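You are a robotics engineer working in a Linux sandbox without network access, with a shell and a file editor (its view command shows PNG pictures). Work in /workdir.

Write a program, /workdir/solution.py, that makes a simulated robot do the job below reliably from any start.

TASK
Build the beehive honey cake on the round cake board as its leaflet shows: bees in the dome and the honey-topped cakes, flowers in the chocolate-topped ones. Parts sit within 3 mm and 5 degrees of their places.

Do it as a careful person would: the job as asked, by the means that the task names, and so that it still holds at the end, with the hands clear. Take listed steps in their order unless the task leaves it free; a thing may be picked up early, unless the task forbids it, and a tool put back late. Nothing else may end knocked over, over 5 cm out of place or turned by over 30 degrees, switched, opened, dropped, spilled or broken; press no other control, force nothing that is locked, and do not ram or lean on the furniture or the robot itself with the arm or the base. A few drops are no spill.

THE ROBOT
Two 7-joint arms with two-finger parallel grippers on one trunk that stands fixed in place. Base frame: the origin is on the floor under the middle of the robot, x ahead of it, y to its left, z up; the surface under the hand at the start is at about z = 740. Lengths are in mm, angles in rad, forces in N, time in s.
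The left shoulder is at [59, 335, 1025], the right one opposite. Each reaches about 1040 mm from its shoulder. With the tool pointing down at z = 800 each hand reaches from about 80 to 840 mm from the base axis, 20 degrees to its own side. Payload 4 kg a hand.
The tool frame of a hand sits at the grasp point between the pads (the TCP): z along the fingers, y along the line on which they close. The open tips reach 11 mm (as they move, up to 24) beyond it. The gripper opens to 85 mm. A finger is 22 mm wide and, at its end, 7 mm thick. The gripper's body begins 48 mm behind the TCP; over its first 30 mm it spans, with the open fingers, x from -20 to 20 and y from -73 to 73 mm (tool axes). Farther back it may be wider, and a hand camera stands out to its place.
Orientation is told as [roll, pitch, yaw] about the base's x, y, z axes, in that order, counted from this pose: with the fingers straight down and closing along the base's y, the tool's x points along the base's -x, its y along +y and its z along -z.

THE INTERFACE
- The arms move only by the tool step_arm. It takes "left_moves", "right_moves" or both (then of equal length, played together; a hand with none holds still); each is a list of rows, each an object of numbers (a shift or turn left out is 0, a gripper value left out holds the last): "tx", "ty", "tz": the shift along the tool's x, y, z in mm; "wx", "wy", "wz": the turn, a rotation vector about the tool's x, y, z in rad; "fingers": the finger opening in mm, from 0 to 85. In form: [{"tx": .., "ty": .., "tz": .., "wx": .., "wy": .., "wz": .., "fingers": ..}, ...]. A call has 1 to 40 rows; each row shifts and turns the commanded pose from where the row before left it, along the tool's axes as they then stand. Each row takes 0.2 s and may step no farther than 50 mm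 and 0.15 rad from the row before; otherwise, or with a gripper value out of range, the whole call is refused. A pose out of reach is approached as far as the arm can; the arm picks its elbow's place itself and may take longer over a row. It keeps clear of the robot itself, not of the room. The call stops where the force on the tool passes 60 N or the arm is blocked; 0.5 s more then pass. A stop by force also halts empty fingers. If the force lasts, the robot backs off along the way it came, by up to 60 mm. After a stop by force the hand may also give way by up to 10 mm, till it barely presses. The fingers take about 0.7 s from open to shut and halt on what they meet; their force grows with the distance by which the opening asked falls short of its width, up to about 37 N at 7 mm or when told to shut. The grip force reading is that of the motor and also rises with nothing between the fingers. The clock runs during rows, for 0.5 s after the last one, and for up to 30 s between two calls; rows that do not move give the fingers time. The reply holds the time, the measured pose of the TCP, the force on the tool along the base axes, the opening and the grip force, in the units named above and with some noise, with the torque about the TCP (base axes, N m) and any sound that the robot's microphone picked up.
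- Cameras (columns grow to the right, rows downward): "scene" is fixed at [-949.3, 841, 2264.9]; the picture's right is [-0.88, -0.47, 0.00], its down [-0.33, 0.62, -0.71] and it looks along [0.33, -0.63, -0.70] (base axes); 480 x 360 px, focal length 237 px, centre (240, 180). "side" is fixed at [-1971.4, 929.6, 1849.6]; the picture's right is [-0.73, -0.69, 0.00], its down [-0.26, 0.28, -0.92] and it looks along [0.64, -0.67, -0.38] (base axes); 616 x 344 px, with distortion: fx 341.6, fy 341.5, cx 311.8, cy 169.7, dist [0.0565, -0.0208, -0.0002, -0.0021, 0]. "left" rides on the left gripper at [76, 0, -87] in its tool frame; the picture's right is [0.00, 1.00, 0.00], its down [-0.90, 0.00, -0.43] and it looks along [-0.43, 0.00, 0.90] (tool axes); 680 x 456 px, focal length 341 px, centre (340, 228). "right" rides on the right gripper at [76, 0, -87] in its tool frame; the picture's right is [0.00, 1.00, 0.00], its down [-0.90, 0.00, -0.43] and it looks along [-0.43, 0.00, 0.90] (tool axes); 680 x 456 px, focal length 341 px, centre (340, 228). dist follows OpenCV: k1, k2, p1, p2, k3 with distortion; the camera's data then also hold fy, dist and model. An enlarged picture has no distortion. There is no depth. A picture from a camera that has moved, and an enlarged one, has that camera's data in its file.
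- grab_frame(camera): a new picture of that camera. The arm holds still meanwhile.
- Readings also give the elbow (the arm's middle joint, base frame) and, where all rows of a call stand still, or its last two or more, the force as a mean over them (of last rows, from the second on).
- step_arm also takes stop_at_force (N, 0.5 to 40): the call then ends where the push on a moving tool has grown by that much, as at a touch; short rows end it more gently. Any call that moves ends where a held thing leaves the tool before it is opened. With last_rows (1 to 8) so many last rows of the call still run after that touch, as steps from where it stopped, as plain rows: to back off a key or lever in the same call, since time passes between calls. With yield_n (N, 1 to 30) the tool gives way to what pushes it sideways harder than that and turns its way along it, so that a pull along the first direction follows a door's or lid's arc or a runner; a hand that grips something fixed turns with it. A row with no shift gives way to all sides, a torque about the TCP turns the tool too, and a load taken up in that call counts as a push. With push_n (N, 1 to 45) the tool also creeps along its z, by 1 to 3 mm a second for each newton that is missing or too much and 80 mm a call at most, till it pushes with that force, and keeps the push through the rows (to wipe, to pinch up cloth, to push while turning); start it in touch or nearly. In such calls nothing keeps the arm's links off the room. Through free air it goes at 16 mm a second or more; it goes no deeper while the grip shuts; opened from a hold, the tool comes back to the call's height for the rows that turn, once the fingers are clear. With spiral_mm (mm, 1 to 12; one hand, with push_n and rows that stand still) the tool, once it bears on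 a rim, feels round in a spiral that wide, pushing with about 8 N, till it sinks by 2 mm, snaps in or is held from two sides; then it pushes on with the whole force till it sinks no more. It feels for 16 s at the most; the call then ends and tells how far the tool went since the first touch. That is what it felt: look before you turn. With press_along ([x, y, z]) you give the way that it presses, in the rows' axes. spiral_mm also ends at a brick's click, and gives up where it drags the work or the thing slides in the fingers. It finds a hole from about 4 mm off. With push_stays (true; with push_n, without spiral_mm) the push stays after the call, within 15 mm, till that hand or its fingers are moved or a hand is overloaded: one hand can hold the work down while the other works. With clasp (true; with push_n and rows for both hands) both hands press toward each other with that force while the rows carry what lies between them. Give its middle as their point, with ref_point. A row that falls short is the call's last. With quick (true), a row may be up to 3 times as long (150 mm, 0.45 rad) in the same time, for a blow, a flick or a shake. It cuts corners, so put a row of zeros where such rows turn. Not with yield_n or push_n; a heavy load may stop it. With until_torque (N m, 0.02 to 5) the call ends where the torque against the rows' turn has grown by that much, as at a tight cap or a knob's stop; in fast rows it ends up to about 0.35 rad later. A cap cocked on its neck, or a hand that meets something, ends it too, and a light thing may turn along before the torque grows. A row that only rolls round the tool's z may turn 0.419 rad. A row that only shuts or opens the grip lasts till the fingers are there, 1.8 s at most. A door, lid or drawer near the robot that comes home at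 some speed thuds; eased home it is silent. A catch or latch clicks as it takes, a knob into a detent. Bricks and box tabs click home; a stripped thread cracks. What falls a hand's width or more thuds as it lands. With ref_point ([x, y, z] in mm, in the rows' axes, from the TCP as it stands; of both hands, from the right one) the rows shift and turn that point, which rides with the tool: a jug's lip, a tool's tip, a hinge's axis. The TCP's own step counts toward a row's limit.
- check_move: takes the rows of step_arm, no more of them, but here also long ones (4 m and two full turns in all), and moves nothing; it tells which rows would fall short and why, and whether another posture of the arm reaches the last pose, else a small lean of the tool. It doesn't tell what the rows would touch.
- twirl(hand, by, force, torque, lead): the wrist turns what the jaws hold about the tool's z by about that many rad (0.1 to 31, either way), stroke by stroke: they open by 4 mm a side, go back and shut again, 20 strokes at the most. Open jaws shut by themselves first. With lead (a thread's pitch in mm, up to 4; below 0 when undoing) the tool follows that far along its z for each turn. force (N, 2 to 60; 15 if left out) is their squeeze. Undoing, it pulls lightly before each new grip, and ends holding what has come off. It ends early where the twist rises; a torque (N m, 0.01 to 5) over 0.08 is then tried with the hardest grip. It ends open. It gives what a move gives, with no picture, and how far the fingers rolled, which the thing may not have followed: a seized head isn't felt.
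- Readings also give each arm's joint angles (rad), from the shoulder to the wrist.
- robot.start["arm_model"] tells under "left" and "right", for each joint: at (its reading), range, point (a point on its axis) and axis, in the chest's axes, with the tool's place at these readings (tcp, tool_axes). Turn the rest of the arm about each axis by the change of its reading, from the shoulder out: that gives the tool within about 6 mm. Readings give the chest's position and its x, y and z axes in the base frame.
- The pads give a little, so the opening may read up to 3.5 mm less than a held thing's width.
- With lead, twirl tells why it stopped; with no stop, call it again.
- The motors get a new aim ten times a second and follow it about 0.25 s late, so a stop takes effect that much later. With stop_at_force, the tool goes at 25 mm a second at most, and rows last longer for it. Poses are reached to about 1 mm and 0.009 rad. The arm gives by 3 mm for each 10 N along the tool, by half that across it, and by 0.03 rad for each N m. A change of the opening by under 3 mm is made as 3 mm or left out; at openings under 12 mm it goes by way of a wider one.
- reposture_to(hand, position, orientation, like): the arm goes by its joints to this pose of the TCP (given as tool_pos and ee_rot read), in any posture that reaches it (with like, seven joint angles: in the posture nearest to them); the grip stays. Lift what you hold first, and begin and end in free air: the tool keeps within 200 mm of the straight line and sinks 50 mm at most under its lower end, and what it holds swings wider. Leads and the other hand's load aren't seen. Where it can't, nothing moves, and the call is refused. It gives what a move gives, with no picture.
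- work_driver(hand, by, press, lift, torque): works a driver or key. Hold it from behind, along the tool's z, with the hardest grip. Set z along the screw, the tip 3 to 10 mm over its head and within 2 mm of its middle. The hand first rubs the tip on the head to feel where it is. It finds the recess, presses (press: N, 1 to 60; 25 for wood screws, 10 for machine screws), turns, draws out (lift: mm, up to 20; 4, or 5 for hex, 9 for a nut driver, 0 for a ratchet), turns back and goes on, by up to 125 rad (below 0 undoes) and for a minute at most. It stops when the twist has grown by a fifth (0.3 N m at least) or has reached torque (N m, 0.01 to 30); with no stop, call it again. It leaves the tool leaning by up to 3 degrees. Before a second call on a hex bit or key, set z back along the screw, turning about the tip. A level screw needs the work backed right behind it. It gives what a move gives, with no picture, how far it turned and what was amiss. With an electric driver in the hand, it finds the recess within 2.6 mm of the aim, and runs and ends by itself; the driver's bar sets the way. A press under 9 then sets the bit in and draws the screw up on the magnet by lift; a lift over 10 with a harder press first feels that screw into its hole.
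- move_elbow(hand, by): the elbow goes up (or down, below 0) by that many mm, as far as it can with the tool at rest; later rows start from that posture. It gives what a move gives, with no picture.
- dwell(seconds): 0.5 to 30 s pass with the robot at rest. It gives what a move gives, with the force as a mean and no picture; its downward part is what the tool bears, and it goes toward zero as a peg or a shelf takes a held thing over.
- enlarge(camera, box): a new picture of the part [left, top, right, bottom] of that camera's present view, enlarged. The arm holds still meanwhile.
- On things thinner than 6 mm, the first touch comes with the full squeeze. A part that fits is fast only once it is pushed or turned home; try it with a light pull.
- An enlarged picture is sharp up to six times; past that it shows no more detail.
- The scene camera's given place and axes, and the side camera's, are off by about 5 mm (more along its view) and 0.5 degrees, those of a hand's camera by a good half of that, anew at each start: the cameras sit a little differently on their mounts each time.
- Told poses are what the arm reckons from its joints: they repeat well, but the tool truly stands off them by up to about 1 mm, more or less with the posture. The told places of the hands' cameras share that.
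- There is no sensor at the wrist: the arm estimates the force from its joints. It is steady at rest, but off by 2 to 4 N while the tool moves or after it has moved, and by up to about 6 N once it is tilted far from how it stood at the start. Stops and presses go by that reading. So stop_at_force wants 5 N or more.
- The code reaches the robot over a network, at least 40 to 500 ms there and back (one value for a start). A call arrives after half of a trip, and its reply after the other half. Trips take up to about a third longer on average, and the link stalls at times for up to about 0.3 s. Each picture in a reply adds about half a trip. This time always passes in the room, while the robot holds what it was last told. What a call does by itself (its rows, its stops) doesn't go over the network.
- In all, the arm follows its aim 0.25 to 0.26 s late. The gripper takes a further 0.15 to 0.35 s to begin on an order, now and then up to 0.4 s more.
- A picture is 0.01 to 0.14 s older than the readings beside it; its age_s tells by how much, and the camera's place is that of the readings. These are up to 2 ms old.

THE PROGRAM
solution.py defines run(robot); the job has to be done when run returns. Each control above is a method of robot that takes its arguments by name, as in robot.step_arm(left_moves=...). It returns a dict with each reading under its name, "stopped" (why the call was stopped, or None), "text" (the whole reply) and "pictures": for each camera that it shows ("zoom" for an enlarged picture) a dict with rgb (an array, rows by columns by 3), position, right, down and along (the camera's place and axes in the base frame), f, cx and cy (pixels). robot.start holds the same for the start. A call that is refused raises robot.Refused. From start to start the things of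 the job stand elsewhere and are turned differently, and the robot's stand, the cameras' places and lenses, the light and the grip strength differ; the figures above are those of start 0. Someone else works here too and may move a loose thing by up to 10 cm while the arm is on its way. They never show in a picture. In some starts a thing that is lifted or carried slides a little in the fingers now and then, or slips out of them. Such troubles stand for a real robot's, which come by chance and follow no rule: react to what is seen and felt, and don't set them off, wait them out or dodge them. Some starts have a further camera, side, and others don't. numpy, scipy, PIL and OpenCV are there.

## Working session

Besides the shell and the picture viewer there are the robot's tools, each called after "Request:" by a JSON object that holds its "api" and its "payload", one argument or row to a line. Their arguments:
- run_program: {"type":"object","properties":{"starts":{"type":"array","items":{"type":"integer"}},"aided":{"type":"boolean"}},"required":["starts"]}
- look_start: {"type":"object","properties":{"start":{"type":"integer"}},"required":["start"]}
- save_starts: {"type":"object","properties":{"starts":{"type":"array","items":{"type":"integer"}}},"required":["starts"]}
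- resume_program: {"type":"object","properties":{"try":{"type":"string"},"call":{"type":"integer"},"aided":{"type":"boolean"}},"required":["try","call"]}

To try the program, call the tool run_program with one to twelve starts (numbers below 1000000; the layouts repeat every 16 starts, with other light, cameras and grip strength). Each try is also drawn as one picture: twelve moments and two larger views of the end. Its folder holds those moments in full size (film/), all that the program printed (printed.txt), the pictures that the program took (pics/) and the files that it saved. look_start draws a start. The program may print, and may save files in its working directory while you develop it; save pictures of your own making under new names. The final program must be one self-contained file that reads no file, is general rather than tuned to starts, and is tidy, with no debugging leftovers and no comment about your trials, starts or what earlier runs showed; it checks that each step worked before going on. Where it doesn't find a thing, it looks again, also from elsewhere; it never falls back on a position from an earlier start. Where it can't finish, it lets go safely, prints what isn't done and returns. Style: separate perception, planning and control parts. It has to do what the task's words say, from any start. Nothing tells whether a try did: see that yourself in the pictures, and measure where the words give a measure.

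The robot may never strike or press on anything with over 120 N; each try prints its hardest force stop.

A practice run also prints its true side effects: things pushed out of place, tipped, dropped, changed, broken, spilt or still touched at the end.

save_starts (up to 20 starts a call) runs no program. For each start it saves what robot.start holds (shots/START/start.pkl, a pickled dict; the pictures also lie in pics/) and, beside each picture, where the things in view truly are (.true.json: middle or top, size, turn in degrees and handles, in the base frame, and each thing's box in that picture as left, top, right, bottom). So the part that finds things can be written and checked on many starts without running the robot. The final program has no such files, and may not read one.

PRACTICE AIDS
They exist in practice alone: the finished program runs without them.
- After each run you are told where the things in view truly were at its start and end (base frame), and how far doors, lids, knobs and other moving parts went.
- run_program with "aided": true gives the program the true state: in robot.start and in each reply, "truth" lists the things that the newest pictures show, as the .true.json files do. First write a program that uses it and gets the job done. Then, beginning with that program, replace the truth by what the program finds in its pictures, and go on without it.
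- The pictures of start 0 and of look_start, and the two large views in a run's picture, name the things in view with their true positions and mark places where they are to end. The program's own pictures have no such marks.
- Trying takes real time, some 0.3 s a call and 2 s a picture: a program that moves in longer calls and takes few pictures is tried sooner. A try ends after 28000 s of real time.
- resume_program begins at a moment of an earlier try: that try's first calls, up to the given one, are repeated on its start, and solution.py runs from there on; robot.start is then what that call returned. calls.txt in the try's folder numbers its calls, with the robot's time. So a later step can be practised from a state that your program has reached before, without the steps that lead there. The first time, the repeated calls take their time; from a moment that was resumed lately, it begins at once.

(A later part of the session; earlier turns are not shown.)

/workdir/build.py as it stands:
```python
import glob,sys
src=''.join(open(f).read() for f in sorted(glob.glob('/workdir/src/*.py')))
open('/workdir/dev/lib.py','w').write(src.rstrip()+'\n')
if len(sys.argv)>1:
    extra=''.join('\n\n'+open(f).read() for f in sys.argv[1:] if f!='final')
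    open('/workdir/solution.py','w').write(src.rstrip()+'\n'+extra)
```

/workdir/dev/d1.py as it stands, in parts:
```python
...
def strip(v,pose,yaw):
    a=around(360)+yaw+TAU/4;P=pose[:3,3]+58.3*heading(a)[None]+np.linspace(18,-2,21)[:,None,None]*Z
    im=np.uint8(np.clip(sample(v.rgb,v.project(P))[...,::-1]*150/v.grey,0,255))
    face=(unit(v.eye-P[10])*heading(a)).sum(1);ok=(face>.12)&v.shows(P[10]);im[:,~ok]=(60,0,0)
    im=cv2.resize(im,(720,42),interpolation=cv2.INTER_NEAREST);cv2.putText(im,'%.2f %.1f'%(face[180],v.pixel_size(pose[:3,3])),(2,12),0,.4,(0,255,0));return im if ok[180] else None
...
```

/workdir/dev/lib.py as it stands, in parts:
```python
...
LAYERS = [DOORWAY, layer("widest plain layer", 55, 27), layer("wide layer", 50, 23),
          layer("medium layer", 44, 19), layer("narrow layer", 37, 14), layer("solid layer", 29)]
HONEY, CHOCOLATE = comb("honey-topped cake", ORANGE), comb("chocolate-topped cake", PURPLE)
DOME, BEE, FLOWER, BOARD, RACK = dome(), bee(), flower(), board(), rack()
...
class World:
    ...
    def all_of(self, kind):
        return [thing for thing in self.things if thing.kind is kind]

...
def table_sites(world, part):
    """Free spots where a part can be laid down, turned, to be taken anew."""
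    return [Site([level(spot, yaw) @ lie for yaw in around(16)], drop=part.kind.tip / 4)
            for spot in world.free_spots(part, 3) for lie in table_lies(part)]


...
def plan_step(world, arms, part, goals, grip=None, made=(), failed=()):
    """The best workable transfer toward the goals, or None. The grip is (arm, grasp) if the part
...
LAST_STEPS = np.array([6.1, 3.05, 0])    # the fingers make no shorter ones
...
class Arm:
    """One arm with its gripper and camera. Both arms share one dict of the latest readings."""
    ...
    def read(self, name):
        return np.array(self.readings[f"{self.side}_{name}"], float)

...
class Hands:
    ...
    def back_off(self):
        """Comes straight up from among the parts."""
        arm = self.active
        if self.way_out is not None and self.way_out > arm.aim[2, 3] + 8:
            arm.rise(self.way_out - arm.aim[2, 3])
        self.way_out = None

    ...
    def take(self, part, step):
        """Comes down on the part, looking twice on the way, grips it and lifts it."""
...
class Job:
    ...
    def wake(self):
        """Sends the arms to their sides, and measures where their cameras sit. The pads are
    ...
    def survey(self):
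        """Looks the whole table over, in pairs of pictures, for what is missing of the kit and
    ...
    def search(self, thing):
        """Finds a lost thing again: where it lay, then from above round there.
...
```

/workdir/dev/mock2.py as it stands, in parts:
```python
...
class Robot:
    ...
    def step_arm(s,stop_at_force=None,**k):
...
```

View /workdir/view/a.png

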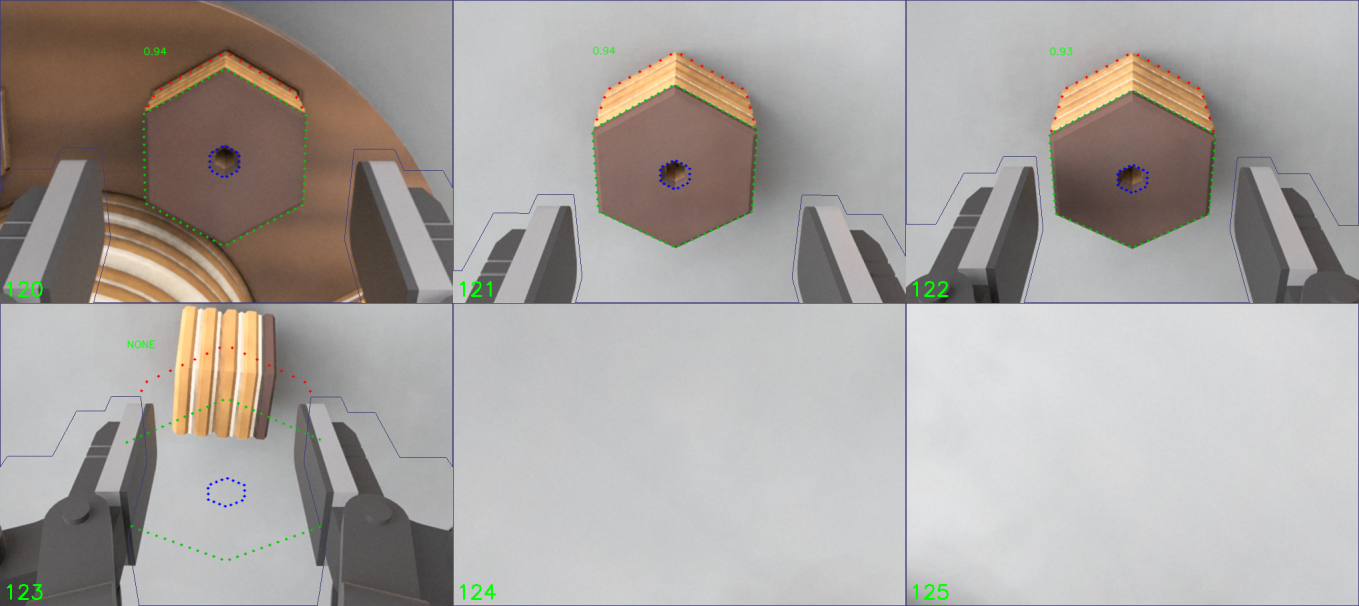

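```bash
cd /workdir; cat > dev/g9.py <<'E'
import glob,re,collections
tot=collections.Counter();bad=collections.Counter()
for f in sorted(glob.glob('runs/0[23][0-9]_*/log.txt')):
    if int(f[5:8]) not in(22,27,29,32,33): continue
    L=open(f).read().split('\n');out=[]
    idx=[i for i,l in enumerate(L) if 'PLAN' in l and 'HELD' not in l]+[len(L)]
    for a,b in zip(idx,idx[1:]):
        m=re.search(r'PLAN (\w+).* (right|left) cost .* w([\d.]+) lean (\d+)',L[a])
        if not m or m[1] not in('honey','chocolate','dome','narrow','solid'): continue
        seg=L[a:b];lo=[i for i,l in enumerate(seg) if 'lowered' in l]
        if not lo: continue
        g=next((i for i in range(lo[0],len(seg)) if 'gap asked' in seg[i]),None)
        if g is None: continue
        ask,is_,F=map(float,re.search(r'asked ([\d.]+) is ([\d.-]+) force ([\d.-]+)',seg[g]).groups())
        rows=''.join(re.search(r'row (\d+)',l)[1] for l in seg[lo[0]:g] if 'left the tool' in l)
        odd=bool(rows) or abs(is_-ask)>1.5 or F>7
        k=('comb' if m[1][0] in 'hc' else m[1],int(m[4]));tot[k]+=1;bad[k]+=odd
        if k[0]=='comb': out.append('%s%s:%s%.0f/%.1f'%(m[2][0],m[4],'!'+rows+' ' if odd else '',is_,F))
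    print(f[5:-8],' '.join(out))
print({k:(bad[k],tot[k]) for k in sorted(tot)})
E
python3 dev/g9.py
```

```text
022_start22 r15:39/4.0 l0:!3 40/1.0 r15:38/5.8 r15:38/5.8 l0:38/4.7 l0:!3 41/1.6 r15:38/6.0 l0:39/1.9
022_start28 l0:! 41/2.5 r0:! 41/2.3 r0:40/3.0 l0:! 41/3.4 l26:! 41/2.6 r26:41/2.8
022_start45 l0:!3 40/2.1 r0:39/4.7 r0:39/4.1 r26:39/4.3 r26:39/4.6 l0:39/3.9 r15:39/4.8
022_start62 r26:! 35/17.0 l0:40/2.5 l0:! 36/21.0 l15:!3 41/2.4 r15:40/4.1 l15:!3 40/0.8 l35:39/3.9 l0:40/1.6
027_start32 l0:40/4.4 l15:40/3.4 r55:40/3.7 r15:40/4.1 r15:40/4.5 l0:40/4.1 l26:40/3.9
027_start33 r15:40/2.5 l0:40/3.0 r15:40/2.3 l0:40/2.0 l0:40/2.7 l42:40/2.3 r48:40/1.9
027_start34 r15:40/2.2 r15:40/2.1 r0:40/1.7 r15:40/2.9 l0:40/2.2 l26:40/1.6
027_start35 
027_start36 l26:41/3.3 r0:41/3.2 r15:41/3.1 l15:41/3.0 l0:41/2.8 r0:41/2.5
027_start37 l0:39/4.1 l0:40/2.0 r35:39/3.2 l15:39/4.0 l15:!3 40/2.3 l26:39/3.6
027_start40 l15:40/2.5 r35:40/3.5 l26:40/2.8 r15:40/3.2 l15:40/2.7 l15:39/2.5 l0:40/3.1
027_start41 r0:! 41/2.9 l0:41/2.6 l0:41/2.4 l0:41/2.3 l15:41/2.9 l0:41/2.1 r42:! 41/3.3
029_start35 r26:40/2.3 r15:40/2.9 l15:40/2.8 r0:40/2.5 r15:40/3.2 l26:40/2.7 l0:40/2.9
029_start36 r0:41/2.8 l0:41/2.5 r0:41/3.4 r15:41/2.5 l0:41/2.8 l15:41/3.0 r0:41/2.8
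029_start38 r0:!3 40/1.4 l0:! 37/21.4 l26:! 36/17.9 r15:!3 40/1.4 l0:!3 41/2.4 l0:! 36/16.9 r15:!3 43/8.2
029_start39 r0:40/2.3 l0:40/3.2 l15:40/3.9 r35:40/3.1 r15:40/2.3 l0:40/2.1 l0:40/3.1
029_start42 l15:40/3.7 r0:40/4.2 r0:41/3.9 r15:41/3.2 r15:40/3.7 r15:40/2.9 l0:40/3.3
029_start43 r0:! 40/8.6 l15:41/3.3 l0:! 40/8.7 l0:! 46/0.1 r0:40/3.0 l15:! 42/0.4 l0:40/3.1 l0:41/3.1 l26:40/3.3
029_start45 l0:39/4.4 l15:39/4.7 r15:39/4.3 r26:39/4.0 l15:39/4.1 r26:39/4.6 l0:40/2.9 r15:39/4.4
029_start47 r26:40/2.1 l0:40/2.0 l26:40/2.4 l0:40/1.9 r0:40/1.9 l15:40/2.6 l0:40/1.8 l0:40/1.8
032_start100 r0:40/2.7 l0:40/2.8 r15:40/3.2 r0:40/2.9 l15:40/3.4 l0:40/3.6 r0:40/3.5
032_start101 l0:40/2.7 l0:40/3.1 r35:40/3.0 l15:40/2.7 l15:40/3.2 l26:40/3.5
032_start102 r15:40/3.3 l0:40/3.6 r15:40/3.0 r15:40/3.6 l0:40/3.5 l15:40/2.9 l0:40/2.5
032_start104 
032_start108 r15:38/4.9 r0:38/5.0 r0:39/4.6 l0:41/2.7 l26:38/5.5 r26:38/5.0
032_start110 r26:39/4.1 l0:39/4.5 l0:39/4.1 l15:39/3.8 r15:39/3.7 l15:39/4.2 l0:39/3.2 r15:39/3.8
032_start96 l15:39/4.6 l0:! 37/18.4 r55:!3 40/1.9 r15:! 36/17.4 r15:38/4.6 l26:38/5.2 l0:!3 40/1.5
032_start97 r15:39/4.8 l0:40/3.5 l0:38/5.3 r26:!3 40/3.0 r15:39/5.6 l0:39/4.6 l15:39/4.4 r48:39/5.1
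032_start98 r15:40/2.7 r15:40/2.7 r0:39/3.4 r15:39/3.6 l15:39/3.8 l0:39/3.6
032_start99 r15:! 35/16.0 r26:39/4.2 r15:!3 41/1.6 r15:!3 40/1.5 l26:!3 46/1.6 l0:!3 40/1.5
033_start209 r15:! 36/12.6 r26:!3 40/2.1 l0:! 37/14.9 l0:! 39/16.7 l26:! 37/15.5 r15:39/5.2 l0:!3 40/2.6 l0:40/2.1 l35:!3 35/11.7 l42:40/3.3 r48:!3 40/1.1
033_start211 r26:!3 40/2.7 l15:40/4.2 r0:41/2.8 r15:41/2.8 r15:! 36/16.4 l0:!31 44/2.3 l26:40/4.1
033_start212 l26:39/5.1 r0:39/5.7 r15:38/5.4 l15:40/3.1 l0:39/5.1 r0:39/6.2
033_start213 l0:!3 40/1.3 l26:! 37/17.9 r15:!3 41/1.7 r26:! 37/17.7 r15:!3 40/1.8 l15:! 36/16.0 l15:!3 46/1.7 l26:!31 41/2.4 l15:!3 39/11.3
033_start214 r0:40/2.5 l0:40/3.6 r15:40/3.4 r15:40/3.4 l0:40/2.5 l0:40/3.6 l15:40/3.1
033_start216 l15:40/3.5 r35:40/3.6 l26:40/3.8 r15:40/3.1 l15:40/3.7 l0:40/3.3 l15:41/2.8
{('comb', 0): (23, 103), ('comb', 15): (17, 90), ('comb', 26): (11, 35), ('comb', 35): (1, 7), ('comb', 42): (1, 3), ('comb', 48): (1, 3), ('comb', 55): (1, 2), ('dome', 15): (2, 19), ('dome', 26): (3, 15), ('dome', 35): (0, 2), ('narrow', 0): (2, 3), ('narrow', 15): (4, 11), ('narrow', 26): (7, 15), ('narrow', 35): (4, 5), ('narrow', 42): (1, 1), ('narrow', 48): (0, 3), ('narrow', 62): (1, 2), ('solid', 15): (2, 14), ('solid', 26): (5, 19), ('solid', 35): (1, 2), ('solid', 48): (0, 1)}
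```

```bash
cd /workdir; cat > dev/x_pinch.py <<'E'
def _pinch(arm,gaps,force):
    w=X_['w'];out=[]
    for s in X_['S']:
        o=[]
        for rep in range(3):
            rows=[{"fingers":float(g)} for g in w-s+LAST_STEPS]
            r=arm.robot.step_arm(**{arm.side+'_moves':rows});a=r[arm.side+'_finger_gap'],r[arm.side+'_grip_force'],'!' if r['stopped'] else ''
            r=arm.robot.step_arm(**{arm.side+'_moves':[{}]});o.append('%.1f/%.1f%s>%.1f%s'%(*a,r[arm.side+'_grip_force'],'!' if r['stopped'] else ''))
        print('  s%.1f'%s,'  '.join(o),file=X_['f'],flush=True)
        if sum('!' in x or float(x.split('/')[1].split('>')[0].strip('!'))>8 for x in o)>=2: break
    return False
X_={}
Arm.pinch=_pinch
def run(robot):
    X_['f']=open('log.txt','w');job=Job(robot);job.wake();job.survey();W=job.world;H=job.hands
    for kind,S in((HONEY,(1.4,2.1,2.8,3.5,4.4)),(LAYERS[4],(2,3,4,5,5.7)),(LAYERS[5],(2,3,4,5,5.7)),(DOME,(1.4,2.1,2.8,3.5,4))):
        part=max(W.all_of(kind),key=W.room_around)
        step=plan_step(W,H.arms,part,table_sites(W,part))
        if not step: continue
        X_.update(w=step.grasp.width,S=S);print(kind.name,step.arm.side,file=X_['f'])
        with suppress(Mishap): H.take(part,step)
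        with suppress(Mishap): H.back_off()
E
python3 build.py dev/x_pinch.py
```

```text
(no output)
```

Request:
{"api": "run_program", "payload": {
  "starts": [213,209,43,47],
  "aided": true
}}

```text
start 213: the program ran to its end; ended at 247 s after 143 calls; force stops 0; side effects: none; picture: runs/034_start213/film.png
truly, at the start (base frame, mm): round cake board middle [641.0, 157.0, 753.0], turned -89.0 degrees; doorway cake layer middle [590.0, 532.0, 748.0], turned 87.0 degrees; widest plain cake layer middle [716.0, 366.0, 748.0], turned -78.0 degrees; wide cake layer middle [754.0, 507.0, 748.0], turned -93.0 degrees; medium cake layer middle [558.0, 382.0, 748.0], turned -66.0 degrees; narrow cake layer middle [964.0, -121.0, 748.0], turned -156.0 degrees; solid cake layer middle [847.0, -293.0, 748.0], turned 8.0 degrees; glazed cake dome middle [684.0, -202.0, 751.0], turned -120.0 degrees; honey-topped comb cake middle [464.0, 118.0, 756.0], turned 98.0 degrees; chocolate-topped comb cake middle [678.0, -59.0, 756.0], turned 140.0 degrees; honey-topped comb cake middle [767.0, -69.0, 756.0], turned 166.0 degrees; chocolate-topped comb cake middle [611.0, -176.0, 756.0], turned -84.0 degrees; honey-topped comb cake middle [437.0, -145.0, 756.0], turned -145.0 degrees; chocolate-topped comb cake middle [429.0, -348.0, 756.0], turned 43.0 degrees; sugar bee middle [681.0, -265.0, 747.0], turned -53.0 degrees; sugar flower middle [599.0, -260.0, 756.0], turned -4.0 degrees
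truly, at the end (base frame, mm): round cake board middle [641.0, 157.0, 753.0], turned -89.0 degrees; doorway cake layer middle [590.0, 532.0, 748.0], turned 87.0 degrees; widest plain cake layer middle [716.0, 366.0, 748.0], turned -78.0 degrees; wide cake layer middle [754.0, 507.0, 748.0], turned -93.0 degrees; medium cake layer middle [558.0, 382.0, 748.0], turned -66.0 degrees; solid cake layer middle [849.0, -293.0, 748.0], turned 8.0 degrees; glazed cake dome middle [686.0, -203.0, 751.0], turned -120.0 degrees; honey-topped comb cake middle [464.0, 118.0, 756.0], turned 98.0 degrees; chocolate-topped comb cake middle [678.0, -59.0, 756.0], turned 140.0 degrees; honey-topped comb cake middle [767.0, -69.0, 756.0], turned 166.0 degrees; chocolate-topped comb cake middle [611.0, -176.0, 756.0], turned -84.0 degrees; honey-topped comb cake middle [437.0, -145.0, 756.0], turned -145.0 degrees; chocolate-topped comb cake middle [429.0, -348.0, 756.0], turned 43.0 degrees; sugar bee middle [681.0, -265.0, 747.0], turned -53.0 degrees; sugar flower middle [599.0, -260.0, 756.0], turned -4.0 degrees; sugar bee middle [474.0, -211.0, 747.0], turned 91.0 degrees

start 209: the program ran to its end; ended at 263 s after 166 calls; force stops 0; side effects: none; picture: runs/034_start209/film.png
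truly, at the start (base frame, mm): round cake board middle [653.0, 196.0, 753.0], turned -88.0 degrees; doorway cake layer middle [541.0, 573.0, 748.0], turned -178.0 degrees; widest plain cake layer middle [745.0, 405.0, 748.0], turned -90.0 degrees; wide cake layer middle [732.0, 535.0, 748.0], turned 97.0 degrees; medium cake layer middle [502.0, 415.0, 748.0], turned -90.0 degrees; narrow cake layer middle [779.0, 11.0, 748.0], turned -88.0 degrees; solid cake layer middle [819.0, -272.0, 748.0], turned 65.0 degrees; glazed cake dome middle [715.0, -114.0, 751.0], turned 64.0 degrees; honey-topped comb cake middle [378.0, -80.0, 756.0], turned -115.0 degrees; chocolate-topped comb cake middle [672.0, 4.0, 756.0], turned 50.0 degrees; honey-topped comb cake middle [794.0, -86.0, 756.0], turned 40.0 degrees; chocolate-topped comb cake middle [923.0, -108.0, 756.0], turned -43.0 degrees; honey-topped comb cake middle [590.0, -330.0, 756.0], turned 101.0 degrees; chocolate-topped comb cake middle [799.0, -174.0, 756.0], turned 119.0 degrees; sugar bee middle [444.0, 216.0, 747.0], turned 105.0 degrees; sugar flower middle [636.0, -139.0, 756.0], turned 156.0 degrees
truly, at the end (base frame, mm): round cake board middle [653.0, 196.0, 753.0], turned -88.0 degrees; doorway cake layer middle [541.0, 573.0, 748.0], turned -178.0 degrees; widest plain cake layer middle [745.0, 405.0, 748.0], turned -90.0 degrees; wide cake layer middle [732.0, 535.0, 748.0], turned 97.0 degrees; medium cake layer middle [502.0, 415.0, 748.0], turned -90.0 degrees; narrow cake layer middle [781.0, 11.0, 748.0], turned -87.0 degrees; solid cake layer middle [822.0, -273.0, 748.0], turned 64.0 degrees; glazed cake dome middle [716.0, -113.0, 751.0], turned 70.0 degrees; honey-topped comb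 cake middle [378.0, -80.0, 756.0], turned -115.0 degrees; chocolate-topped comb cake middle [672.0, 4.0, 756.0], turned 50.0 degrees; honey-topped comb cake middle [795.0, -85.0, 756.0], turned 40.0 degrees; chocolate-topped comb cake middle [923.0, -108.0, 756.0], turned -43.0 degrees; honey-topped comb cake middle [590.0, -330.0, 756.0], turned 101.0 degrees; chocolate-topped comb cake middle [799.0, -174.0, 756.0], turned 119.0 degrees; sugar flower middle [636.0, -139.0, 756.0], turned 156.0 degrees; sugar bee middle [667.0, -240.0, 747.0], turned -14.0 degrees

start 43: the program ran to its end; ended at 250 s after 179 calls; force stops 0; side effects: none; picture: runs/034_start43/film.png
truly, at the start (base frame, mm): round cake board middle [663.0, 98.0, 753.0], turned -89.0 degrees; doorway cake layer middle [580.0, 522.0, 748.0], turned -27.0 degrees; widest plain cake layer middle [711.0, 315.0, 748.0], turned 72.0 degrees; wide cake layer middle [735.0, 450.0, 748.0], turned -90.0 degrees; medium cake layer middle [372.0, 260.0, 748.0], turned -7.0 degrees; narrow cake layer middle [790.0, -105.0, 748.0], turned -90.0 degrees; solid cake layer middle [774.0, -214.0, 748.0], turned -173.0 degrees; glazed cake dome middle [810.0, -338.0, 751.0], turned 141.0 degrees; honey-topped comb cake middle [355.0, -172.0, 756.0], turned -97.0 degrees; chocolate-topped comb cake middle [709.0, -108.0, 756.0], turned -84.0 degrees; honey-topped comb cake middle [339.0, 4.0, 756.0], turned 166.0 degrees; chocolate-topped comb cake middle [456.0, -71.0, 756.0], turned 47.0 degrees; honey-topped comb cake middle [600.0, -424.0, 756.0], turned 177.0 degrees; chocolate-topped comb cake middle [673.0, -270.0, 756.0], turned -158.0 degrees; sugar bee middle [474.0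, 53.0, 747.0], turned 144.0 degrees; sugar flower middle [604.0, -210.0, 756.0], turned -159.0 degrees
truly, at the end (base frame, mm): round cake board middle [663.0, 98.0, 753.0], turned -89.0 degrees; doorway cake layer middle [580.0, 522.0, 748.0], turned -27.0 degrees; widest plain cake layer middle [711.0, 315.0, 748.0], turned 72.0 degrees; wide cake layer middle [735.0, 450.0, 748.0], turned -90.0 degrees; medium cake layer middle [372.0, 260.0, 748.0], turned -7.0 degrees; narrow cake layer middle [792.0, -105.0, 748.0], turned -94.0 degrees; solid cake layer middle [775.0, -213.0, 748.0], turned -173.0 degrees; glazed cake dome middle [812.0, -338.0, 751.0], turned 138.0 degrees; honey-topped comb cake middle [355.0, -172.0, 756.0], turned -97.0 degrees; chocolate-topped comb cake middle [709.0, -108.0, 756.0], turned -84.0 degrees; honey-topped comb cake middle [339.0, 4.0, 756.0], turned 166.0 degrees; chocolate-topped comb cake middle [456.0, -71.0, 756.0], turned 47.0 degrees; honey-topped comb cake middle [600.0, -424.0, 756.0], turned 177.0 degrees; chocolate-topped comb cake middle [673.0, -270.0, 756.0], turned -158.0 degrees; sugar flower middle [745.0, -348.0, 756.0], turned 94.0 degrees; pick holder middle [545.0, -205.0, 752.0], turned -90.0 degrees

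start 47: the program ran to its end; ended at 296 s after 196 calls; force stops 0; side effects: none; picture: runs/034_start47/film.png
truly, at the start (base frame, mm): round cake board middle [655.0, 150.0, 753.0], turned -90.0 degrees; doorway cake layer middle [485.0, 551.0, 748.0], turned 71.0 degrees; widest plain cake layer middle [745.0, 355.0, 748.0], turned -90.0 degrees; wide cake layer middle [662.0, 480.0, 748.0], turned 6.0 degrees; medium cake layer middle [436.0, 315.0, 748.0], turned -114.0 degrees; narrow cake layer middle [930.0, -137.0, 748.0], turned -90.0 degrees; solid cake layer middle [789.0, -224.0, 748.0], turned -179.0 degrees; glazed cake dome middle [690.0, -39.0, 751.0], turned 80.0 degrees; honey-topped comb cake middle [434.0, 84.0, 756.0], turned 108.0 degrees; chocolate-topped comb cake middle [693.0, -318.0, 756.0], turned 105.0 degrees; honey-topped comb cake middle [656.0, -150.0, 756.0], turned 92.0 degrees; chocolate-topped comb cake middle [459.0, 6.0, 756.0], turned 47.0 degrees; honey-topped comb cake middle [830.0, -129.0, 756.0], turned -102.0 degrees; chocolate-topped comb cake middle [363.0, -163.0, 756.0], turned -11.0 degrees; sugar bee middle [631.0, -31.0, 747.0], turned -168.0 degrees; sugar flower middle [440.0, 197.0, 756.0], turned 67.0 degrees
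truly, at the end (base frame, mm): round cake board middle [655.0, 150.0, 753.0], turned -90.0 degrees; doorway cake layer middle [485.0, 551.0, 748.0], turned 71.0 degrees; widest plain cake layer middle [745.0, 355.0, 748.0], turned -90.0 degrees; wide cake layer middle [662.0, 480.0, 748.0], turned 6.0 degrees; medium cake layer middle [436.0, 315.0, 748.0], turned -114.0 degrees; narrow cake layer middle [933.0, -136.0, 748.0], turned -92.0 degrees; solid cake layer middle [790.0, -224.0, 748.0], turned -176.0 degrees; glazed cake dome middle [691.0, -38.0, 751.0], turned 75.0 degrees; honey-topped comb cake middle [434.0, 84.0, 756.0], turned 108.0 degrees; chocolate-topped comb cake middle [693.0, -318.0, 756.0], turned 105.0 degrees; honey-topped comb cake middle [656.0, -150.0, 756.0], turned 92.0 degrees; chocolate-topped comb cake middle [459.0, 6.0, 756.0], turned 47.0 degrees; honey-topped comb cake middle [831.0, -130.0, 756.0], turned -102.0 degrees; chocolate-topped comb cake middle [363.0, -163.0, 756.0], turned -11.0 degrees; sugar bee middle [631.0, -31.0, 747.0], turned -168.0 degrees; sugar flower middle [621.0, -87.0, 756.0], turned 121.0 degrees
```

```bash
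cd /workdir; python3 build.py final; for s in 213 209 43 47; do echo "== $s"; cat runs/034_start$s/log.txt; done
```

```text
== 213
honey-topped cake left
narrow layer right
  s2.0 69.2/15.3>0.2!  70.4/17.9>0.6!  69.2/15.3>0.1!
solid layer right
  s2.0 55.6/5.6>0.6!  56.0/6.4>0.4!  56.4/0.5!>1.2
dome right
  s1.4 38.8/1.1>1.4  39.2/1.5>1.1  39.6/1.2>0.6
  s2.1 38.4/1.7>1.1  38.8/0.8!>1.4  38.0/1.0>1.4
  s2.8 38.0/1.7>1.4  37.2/2.8>2.2  38.0/1.7>1.4
  s3.5 37.6/1.4!>0.2!  37.2/4.8>3.2  37.2/2.4>2.1
  s4.0 36.4/2.1>2.8  36.0/6.9>1.4!  36.8/2.2>1.9
== 209
honey-topped cake right
  s1.4 42.8/0.6>1.7  43.2/0.0!>1.0  42.8/0.0!>0.7
narrow layer right
  s2.0 72.8/0.2!>0.8  72.5/0.8>1.7  72.5/0.0!>1.1
solid layer right
  s2.0 56.5/1.0>0.9  51.5/10.7>0.1!  56.5/0.8>0.8
  s3.0 55.2/2.1>1.4  55.5/1.6>0.9  55.2/2.3>1.4
  s4.0 54.8/0.7!>1.5  64.0/0.0!>17.8  54.0/7.5>2.2!
dome right
  s1.4 38.8/1.0>1.0  38.8/0.1!>1.7  38.8/0.7>1.3
  s2.1 38.5/0.8>0.7  38.5/0.1!>0.5  38.0/1.3>1.0
  s2.8 37.5/0.8>1.7  36.8/2.0>1.3  36.8/1.8>1.7
  s3.5 37.2/1.9!>1.0  36.5/2.1>1.8  37.2/1.6>1.6
  s4.0 36.8/1.6>1.9  45.5/1.4!>1.8  38.0/2.9!>1.8
== 43
honey-topped cake right
  s1.4 42.9/1.3>0.6  43.2/0.8>1.3  42.9/0.9>0.8
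  s2.1 42.4/1.6>1.0  42.9/1.0>0.5  42.1/1.6>1.5
  s2.8 41.6/1.8>1.3  42.1/0.8>2.6!  41.3/6.8>1.7!
narrow layer right
  s2.0 72.9/0.8>1.3  72.9/0.4>0.7  72.4/0.4>0.7
  s3.0 71.6/1.2>0.4  65.9/12.0>0.7!  71.3/1.3>0.9
  s4.0 70.7/1.7>1.2  66.4/12.5>0.3!  64.5/9.4>1.0!
solid layer right
  s2.0 50.0/10.0>0.0!  56.4/0.1!>0.3  56.4/1.2>0.5
dome right
  s1.4 39.7/0.7>0.3  38.9/0.7>1.3  39.2/0.8>0.9
  s2.1 38.3/1.4>1.1  38.3/0.5!>0.9  38.1/0.9>0.7
  s2.8 37.5/1.7>1.6  37.5/1.0>1.4  37.5/0.4>1.1!
  s3.5 37.3/2.3>0.9  37.3/2.4>2.0  36.7/1.7>1.7
  s4.0 36.7/1.6>1.8  36.7/8.2>1.8  36.7/2.6>1.8
== 47
honey-topped cake right
  s1.4 43.1/1.8>1.0  43.7/1.5>1.0  42.8/1.4>0.4
  s2.1 41.2/5.2>2.0  40.9/3.1>2.0  40.9/1.9>2.1
  s2.8 41.7/1.3>1.2  40.0/3.0>2.3  41.7/1.5>1.7
  s3.5 41.2/1.4>1.7  39.5/3.8>2.6  41.2/2.0>1.8
  s4.4 40.3/2.0>2.5!  39.5/0.4!>1.5  40.0/2.6>2.7
narrow layer right
  s2.0 72.0/0.7>0.6  72.5/0.3>0.7  72.8/0.2>0.6
  s3.0 64.1/8.9>0.6!  71.7/0.7>1.2  68.9/23.5>0.0!
solid layer right
  s2.0 56.3/1.1>1.0  56.0/0.7>0.5  56.3/1.0>0.6
  s3.0 55.7/0.5>1.0  53.5/1.8>1.8  55.7/1.1>1.0
  s4.0 53.5/9.7>0.8!  53.2/9.0>1.4!  54.0/1.2>1.3
dome right
  s1.4 38.9/0.8>0.8  38.9/0.7>1.5  38.9/0.6>1.2
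  s2.1 38.1/1.4>1.1  38.4/0.9>1.0  38.9/1.1>1.2
  s2.8 34.7/0.1>0.4!  37.2/0.7>0.5  37.2/0.9>0.6
  s3.5 36.4/1.4>1.1  36.7/1.3>0.9  36.7/0.7>0.1
  s4.0 36.4/0.8>1.2  36.4/1.4>0.9  35.6/9.8>2.5!
```

```bash
cd /workdir; cat > dev/x_pinch.py <<'E'
def _pinch(arm,gaps,force):
    w=X_['w'];g=gaps[0];mv=lambda rows:arm.robot.step_arm(**{arm.side+'_moves':rows})
    PR=dict(A=g+LAST_STEPS,B=(w+4,w+.9,g),D=(g,),E=(w+3.4,w+.3,w-2.8,min(g,w-5.9)),F=(w+4,w+.9,g-2))
    for name,gs in PR.items():
        o=[]
        for rep in range(6):
            for _ in range(2):
                if not mv([{'fingers':w+8.}])['stopped']: break
            r=mv([{"fingers":float(x)} for x in gs]);a=r[arm.side+'_finger_gap'],r[arm.side+'_grip_force'],'!' if r['stopped'] else ''
            r=mv([{}]);o.append('%.0f/%.1f%s>%.1f%s'%(*a,r[arm.side+'_grip_force'],'!' if r['stopped'] else ''))
        print('  '+name,'  '.join(o),file=X_['f'],flush=True)
    return False
X_={}
Arm.pinch=_pinch
def run(robot):
    X_['f']=open('log.txt','w');job=Job(robot);job.wake();job.survey();W=job.world;H=job.hands
    for kind in(CHOCOLATE,LAYERS[5]):
        part=max(W.all_of(kind),key=W.room_around)
        step=plan_step(W,H.arms,part,table_sites(W,part))
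        if not step: continue
        X_.update(w=step.grasp.width);print(kind.name,step.arm.side,file=X_['f'])
        with suppress(Mishap): H.take(part,step)
        with suppress(Mishap): H.back_off()
E
python3 build.py dev/x_pinch.py
```

```text
(no output)
```

Request:
{"api": "run_program", "payload": {
  "starts": [213,209,99,47],
  "aided": true
}}

```text
start 213: the program ran to its end; ended at 451 s after 272 calls; force stops 0; side effects: hc comb6 broken; picture: runs/035_start213/film.png
truly, at the start (base frame, mm): round cake board middle [641.0, 157.0, 753.0], turned -89.0 degrees; doorway cake layer middle [590.0, 532.0, 748.0], turned 87.0 degrees; widest plain cake layer middle [716.0, 366.0, 748.0], turned -78.0 degrees; wide cake layer middle [754.0, 507.0, 748.0], turned -93.0 degrees; medium cake layer middle [558.0, 382.0, 748.0], turned -66.0 degrees; narrow cake layer middle [964.0, -121.0, 748.0], turned -156.0 degrees; solid cake layer middle [847.0, -293.0, 748.0], turned 8.0 degrees; glazed cake dome middle [684.0, -202.0, 751.0], turned -120.0 degrees; honey-topped comb cake middle [464.0, 118.0, 756.0], turned 98.0 degrees; chocolate-topped comb cake middle [678.0, -59.0, 756.0], turned 140.0 degrees; honey-topped comb cake middle [767.0, -69.0, 756.0], turned 166.0 degrees; chocolate-topped comb cake middle [611.0, -176.0, 756.0], turned -84.0 degrees; honey-topped comb cake middle [437.0, -145.0, 756.0], turned -145.0 degrees; chocolate-topped comb cake middle [429.0, -348.0, 756.0], turned 43.0 degrees; sugar bee middle [681.0, -265.0, 747.0], turned -53.0 degrees; sugar flower middle [599.0, -260.0, 756.0], turned -4.0 degrees
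truly, at the end (base frame, mm): round cake board middle [641.0, 157.0, 753.0], turned -89.0 degrees; doorway cake layer middle [590.0, 532.0, 748.0], turned 87.0 degrees; widest plain cake layer middle [716.0, 366.0, 748.0], turned -78.0 degrees; wide cake layer middle [754.0, 507.0, 748.0], turned -93.0 degrees; medium cake layer middle [558.0, 382.0, 748.0], turned -66.0 degrees; narrow cake layer middle [964.0, -121.0, 748.0], turned -156.0 degrees; solid cake layer middle [865.0, -299.0, 748.0], turned 8.0 degrees; glazed cake dome middle [684.0, -202.0, 751.0], turned -120.0 degrees; honey-topped comb cake middle [464.0, 118.0, 756.0], turned 98.0 degrees; chocolate-topped comb cake middle [678.0, -59.0, 756.0], turned 140.0 degrees; honey-topped comb cake middle [767.0, -69.0, 756.0], turned 166.0 degrees; chocolate-topped comb cake middle [611.0, -176.0, 756.0], turned -84.0 degrees; honey-topped comb cake middle [437.0, -145.0, 756.0], turned -145.0 degrees; chocolate-topped comb cake middle [431.0, -350.0, 756.0], turned 43.0 degrees; sugar bee middle [449.0, 7.0, 747.0], turned -134.0 degrees; sugar flower middle [846.0, -140.0, 755.0], turned 132.0 degrees

start 209: the program ran to its end; ended at 424 s after 275 calls; force stops 0; side effects: none; picture: runs/035_start209/film.png
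truly, at the start (base frame, mm): round cake board middle [653.0, 196.0, 753.0], turned -88.0 degrees; doorway cake layer middle [541.0, 573.0, 748.0], turned -178.0 degrees; widest plain cake layer middle [745.0, 405.0, 748.0], turned -90.0 degrees; wide cake layer middle [732.0, 535.0, 748.0], turned 97.0 degrees; medium cake layer middle [502.0, 415.0, 748.0], turned -90.0 degrees; narrow cake layer middle [779.0, 11.0, 748.0], turned -88.0 degrees; solid cake layer middle [819.0, -272.0, 748.0], turned 65.0 degrees; glazed cake dome middle [715.0, -114.0, 751.0], turned 64.0 degrees; honey-topped comb cake middle [378.0, -80.0, 756.0], turned -115.0 degrees; chocolate-topped comb cake middle [672.0, 4.0, 756.0], turned 50.0 degrees; honey-topped comb cake middle [794.0, -86.0, 756.0], turned 40.0 degrees; chocolate-topped comb cake middle [923.0, -108.0, 756.0], turned -43.0 degrees; honey-topped comb cake middle [590.0, -330.0, 756.0], turned 101.0 degrees; chocolate-topped comb cake middle [799.0, -174.0, 756.0], turned 119.0 degrees; sugar bee middle [444.0, 216.0, 747.0], turned 105.0 degrees; sugar flower middle [636.0, -139.0, 756.0], turned 156.0 degrees
truly, at the end (base frame, mm): round cake board middle [653.0, 196.0, 753.0], turned -88.0 degrees; doorway cake layer middle [541.0, 573.0, 748.0], turned -178.0 degrees; widest plain cake layer middle [745.0, 405.0, 748.0], turned -90.0 degrees; wide cake layer middle [732.0, 535.0, 748.0], turned 97.0 degrees; medium cake layer middle [502.0, 415.0, 748.0], turned -90.0 degrees; narrow cake layer middle [779.0, 11.0, 748.0], turned -88.0 degrees; solid cake layer middle [834.0, -272.0, 748.0], turned 63.0 degrees; glazed cake dome middle [715.0, -114.0, 751.0], turned 64.0 degrees; honey-topped comb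 cake middle [378.0, -80.0, 756.0], turned -115.0 degrees; chocolate-topped comb cake middle [678.0, 0.0, 756.0], turned 50.0 degrees; honey-topped comb cake middle [794.0, -86.0, 756.0], turned 40.0 degrees; chocolate-topped comb cake middle [923.0, -108.0, 756.0], turned -43.0 degrees; honey-topped comb cake middle [590.0, -330.0, 756.0], turned 101.0 degrees; chocolate-topped comb cake middle [799.0, -174.0, 756.0], turned 119.0 degrees; pick holder middle [545.0, -105.0, 752.0], turned -90.0 degrees; ribbon die middle [515.0, -428.0, 763.0], turned -90.0 degrees

start 99: the program ran to its end; ended at 347 s after 275 calls; force stops 0; side effects: none; picture: runs/035_start99/film.png
truly, at the start (base frame, mm): round cake board middle [655.0, 0.0, 753.0], turned -90.0 degrees; doorway cake layer middle [427.0, 326.0, 748.0], turned -157.0 degrees; widest plain cake layer middle [740.0, 211.0, 748.0], turned -88.0 degrees; wide cake layer middle [621.0, 393.0, 748.0], turned -91.0 degrees; medium cake layer middle [593.0, 249.0, 748.0], turned -103.0 degrees; narrow cake layer middle [770.0, -184.0, 748.0], turned -84.0 degrees; solid cake layer middle [724.0, -401.0, 748.0], turned 123.0 degrees; glazed cake dome middle [782.0, -301.0, 751.0], turned -10.0 degrees; honey-topped comb cake middle [362.0, -307.0, 756.0], turned 141.0 degrees; chocolate-topped comb cake middle [680.0, -176.0, 756.0], turned -63.0 degrees; honey-topped comb cake middle [885.0, -325.0, 756.0], turned 142.0 degrees; chocolate-topped comb cake middle [372.0, -412.0, 756.0], turned -9.0 degrees; honey-topped comb cake middle [714.0, -311.0, 756.0], turned -94.0 degrees; chocolate-topped comb cake middle [398.0, -219.0, 756.0], turned -30.0 degrees; sugar bee middle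 [479.0, 46.0, 747.0], turned -78.0 degrees; sugar flower middle [465.0, -16.0, 756.0], turned -18.0 degrees
truly, at the end (base frame, mm): round cake board middle [655.0, 0.0, 753.0], turned -90.0 degrees; doorway cake layer middle [427.0, 326.0, 748.0], turned -157.0 degrees; widest plain cake layer middle [740.0, 211.0, 748.0], turned -88.0 degrees; wide cake layer middle [621.0, 393.0, 748.0], turned -91.0 degrees; medium cake layer middle [593.0, 249.0, 748.0], turned -103.0 degrees; narrow cake layer middle [770.0, -184.0, 748.0], turned -84.0 degrees; solid cake layer middle [728.0, -402.0, 748.0], turned 116.0 degrees; glazed cake dome middle [782.0, -301.0, 751.0], turned -10.0 degrees; honey-topped comb cake middle [362.0, -307.0, 756.0], turned 141.0 degrees; chocolate-topped comb cake middle [680.0, -179.0, 756.0], turned -63.0 degrees; honey-topped comb cake middle [885.0, -325.0, 756.0], turned 142.0 degrees; chocolate-topped comb cake middle [372.0, -412.0, 756.0], turned -9.0 degrees; honey-topped comb cake middle [714.0, -311.0, 756.0], turned -94.0 degrees; chocolate-topped comb cake middle [398.0, -219.0, 756.0], turned -30.0 degrees; sugar bee middle [855.0, -397.0, 747.0], turned 179.0 degrees; sugar flower middle [618.0, -316.0, 755.0], turned -73.0 degrees

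start 47: the program ran to its end; ended at 260 s after 177 calls; force stops 0; side effects: hc comb2 broken; picture: runs/035_start47/film.png
truly, at the start (base frame, mm): round cake board middle [655.0, 150.0, 753.0], turned -90.0 degrees; doorway cake layer middle [485.0, 551.0, 748.0], turned 71.0 degrees; widest plain cake layer middle [745.0, 355.0, 748.0], turned -90.0 degrees; wide cake layer middle [662.0, 480.0, 748.0], turned 6.0 degrees; medium cake layer middle [436.0, 315.0, 748.0], turned -114.0 degrees; narrow cake layer middle [930.0, -137.0, 748.0], turned -90.0 degrees; solid cake layer middle [789.0, -224.0, 748.0], turned -179.0 degrees; glazed cake dome middle [690.0, -39.0, 751.0], turned 80.0 degrees; honey-topped comb cake middle [434.0, 84.0, 756.0], turned 108.0 degrees; chocolate-topped comb cake middle [693.0, -318.0, 756.0], turned 105.0 degrees; honey-topped comb cake middle [656.0, -150.0, 756.0], turned 92.0 degrees; chocolate-topped comb cake middle [459.0, 6.0, 756.0], turned 47.0 degrees; honey-topped comb cake middle [830.0, -129.0, 756.0], turned -102.0 degrees; chocolate-topped comb cake middle [363.0, -163.0, 756.0], turned -11.0 degrees; sugar bee middle [631.0, -31.0, 747.0], turned -168.0 degrees; sugar flower middle [440.0, 197.0, 756.0], turned 67.0 degrees
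truly, at the end (base frame, mm): round cake board middle [655.0, 150.0, 753.0], turned -90.0 degrees; doorway cake layer middle [485.0, 551.0, 748.0], turned 71.0 degrees; widest plain cake layer middle [745.0, 355.0, 748.0], turned -90.0 degrees; wide cake layer middle [662.0, 480.0, 748.0], turned 6.0 degrees; medium cake layer middle [436.0, 315.0, 748.0], turned -114.0 degrees; narrow cake layer middle [930.0, -137.0, 748.0], turned -90.0 degrees; solid cake layer middle [853.0, -243.0, 748.0], turned -175.0 degrees; glazed cake dome middle [690.0, -39.0, 751.0], turned 80.0 degrees; honey-topped comb cake middle [434.0, 84.0, 756.0], turned 108.0 degrees; chocolate-topped comb cake middle [694.0, -319.0, 756.0], turned 105.0 degrees; honey-topped comb cake middle [656.0, -150.0, 756.0], turned 92.0 degrees; chocolate-topped comb cake middle [459.0, 6.0, 756.0], turned 47.0 degrees; honey-topped comb cake middle [830.0, -129.0, 756.0], turned -102.0 degrees; chocolate-topped comb cake middle [363.0, -163.0, 756.0], turned -11.0 degrees; pick holder middle [545.0, -155.0, 752.0], turned -90.0 degrees; ribbon die middle [515.0, -478.0, 763.0], turned -90.0 degrees
```

```bash
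cd /workdir; python3 build.py final; for s in 213 209 99 47; do echo "== $s"; cat runs/035_start$s/log.txt; done
```

```text
== 213
chocolate-topped cake left
  A 40/2.3!>1.3  39/2.0>1.3  39/1.7>0.9  39/1.2>1.6  39/1.5>1.4  39/1.8>1.4
  B 40/1.5>2.0  39/1.8>1.9  35/12.2>0.4!  40/0.8>1.6  40/2.0>1.7  39/2.4>1.1
  D 39/1.9>1.4  39/1.6>1.2  40/1.5>1.9  39/1.7>1.3  39/1.6>1.7  39/1.5>1.8
  E 39/2.0>1.8  39/2.4>2.1  39/2.2>1.6  37/2.9>3.4  39/1.1!>1.3  39/2.1>1.9
  F 37/2.3>3.3  38/2.2>2.2  37/3.0>2.8  37/2.9>2.7  37/3.0>2.9  37/2.9>2.7
solid layer right
  A 54/2.5>2.1  49/14.6>18.6  52/2.7>3.1  49/15.9>5.2!  52/3.2>3.6  51/4.7>3.5
  B 52/5.0>3.7  52/4.1>3.5  51/4.6>3.9  52/3.9>4.0  52/4.9>4.3  52/4.8>4.1
  D 49/7.5!>2.5  52/4.1>3.5  52/4.5>3.5  54/2.5>2.5  54/3.3>2.6  53/3.3>2.9
  E 52/3.4>3.1  50/16.8>7.0!  52/2.6>2.9  48/11.7>2.8!  52/2.2>3.2  52/2.8>3.1
  F 50/5.0>5.1  50/5.5>5.2  49/20.3>8.0!  51/3.3>3.6  50/4.5>4.5  50/6.0>4.9
== 209
chocolate-topped cake left
  A 42/3.3!>2.0  41/1.1!>0.5  40/1.8>2.4  36/14.5>1.9!  39/3.0>3.0  41/1.2!>11.7
  B 39/13.5>1.2!  40/2.1>1.9  40/1.6>2.0  41/1.6!>2.1!  41/1.7>2.0  41/1.9>1.9
  D 41/2.1>2.5  40/1.7>2.0  40/2.0>2.1  40/1.5>1.6  40/1.2>2.1  40/1.6>2.2
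  E 38/4.0>4.2  38/4.1>4.1  35/14.5>0.1!  38/3.3>3.6  39/2.2>1.9  38/3.6>3.5
  F 37/4.2>4.1  37/4.7>4.4  37/5.0>4.1  37/5.0>4.5  35/15.7>5.3!  37/3.9>3.6
solid layer right
  A 50/14.5>6.1!  55/5.9!>5.4!  52/2.7>2.6  55/3.4!>1.6!  54/2.1!>2.2  55/5.1!>3.2!
  B 52/4.8>4.3  53/3.8>3.3  49/14.7>6.5!  52/4.5>3.3  52/4.4>4.3  52/4.5>4.1
  D 54/2.4>2.7  54/3.5>2.5  51/17.9>6.2!  52/4.5>3.8  54/3.4>2.3  51/18.8>1.3!
  E 56/7.3!>8.0!  52/4.3>3.8  53/1.5!>1.8  50/15.1>5.3!  51/4.5>4.7  50/15.5>6.1!
  F 52/4.4>3.9  52/3.7!>2.1  53/4.9!>4.6!  54/6.0!>3.5!  51/10.4>5.5!  50/2.8>4.1
== 99
chocolate-topped cake right
  A 37/23.8>1.2!  40/3.4>2.7  40/3.0>2.3  40/2.8>3.0  40/3.9>2.6  40/2.7>2.7
  B 40/2.6>2.0  39/16.1>5.7!  39/14.0>1.7!  40/2.5>1.8  39/11.1>2.4!  40/3.1>2.8
  D 40/2.6>2.1  38/24.4>2.0!  40/2.2>1.7  41/1.8!>1.7  40/1.7>1.6  40/3.6>2.7
  E 35/20.2>3.4!  38/4.0>3.6  39/2.2>2.3  39/1.7!>7.3  39/2.8>2.7  38/2.9>2.7
  F 38/3.9>3.3  38/2.5>1.8  38/3.4>3.1  38/4.1>3.2  38/2.9>2.8  34/17.9>6.5!
solid layer right
  A 49/20.7>2.3!  52/2.9>3.4  52/3.4>3.0  53/2.7>2.2  52/3.1>2.6  49/20.5>1.6!
  B 53/2.4>2.1  52/2.6>2.9  53/2.4>2.0  53/3.7>2.4  53/2.3>2.1  52/3.6>2.2
  D 51/19.2>3.1!  53/4.7>4.8!  53/2.5>2.2  50/21.8>2.0!  53/2.4>1.8  52/3.3>1.9
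  E 48/18.9>7.4!  51/3.5>2.2  53/1.3>2.0  51/3.3>2.1  53/1.6>2.0  51/3.3>2.6
  F 51/2.5>2.1  50/2.8>2.9  51/2.9>2.8  51/2.9>2.6  50/2.6>2.9  51/3.3>2.4
== 47
chocolate-topped cake right
  A 40/2.1>2.2  40/1.9>1.8  40/2.3>2.3  40/1.6>2.5  40/2.0>2.2  40/2.2>2.2
  B 40/2.4>2.1  40/9.2>1.3!  40/1.8>2.4  39/4.3>1.7!  40/1.3>1.7  40/1.4>2.0
  D 39/3.2>2.5  40/1.8>1.9  44/0.1!>1.4  34/15.6!>1.4  38/5.2>2.8  40/1.1>1.9
  E 38/2.2>1.6  38/2.6>2.5  38/1.7>2.5  38/2.2>2.1  38/2.3>2.1  38/2.1>1.9
  F 38/2.5>2.2  35/20.5>1.3!  37/3.8>2.9  38/1.9>2.2  38/1.0>1.5  38/1.8>1.9
solid layer right
```

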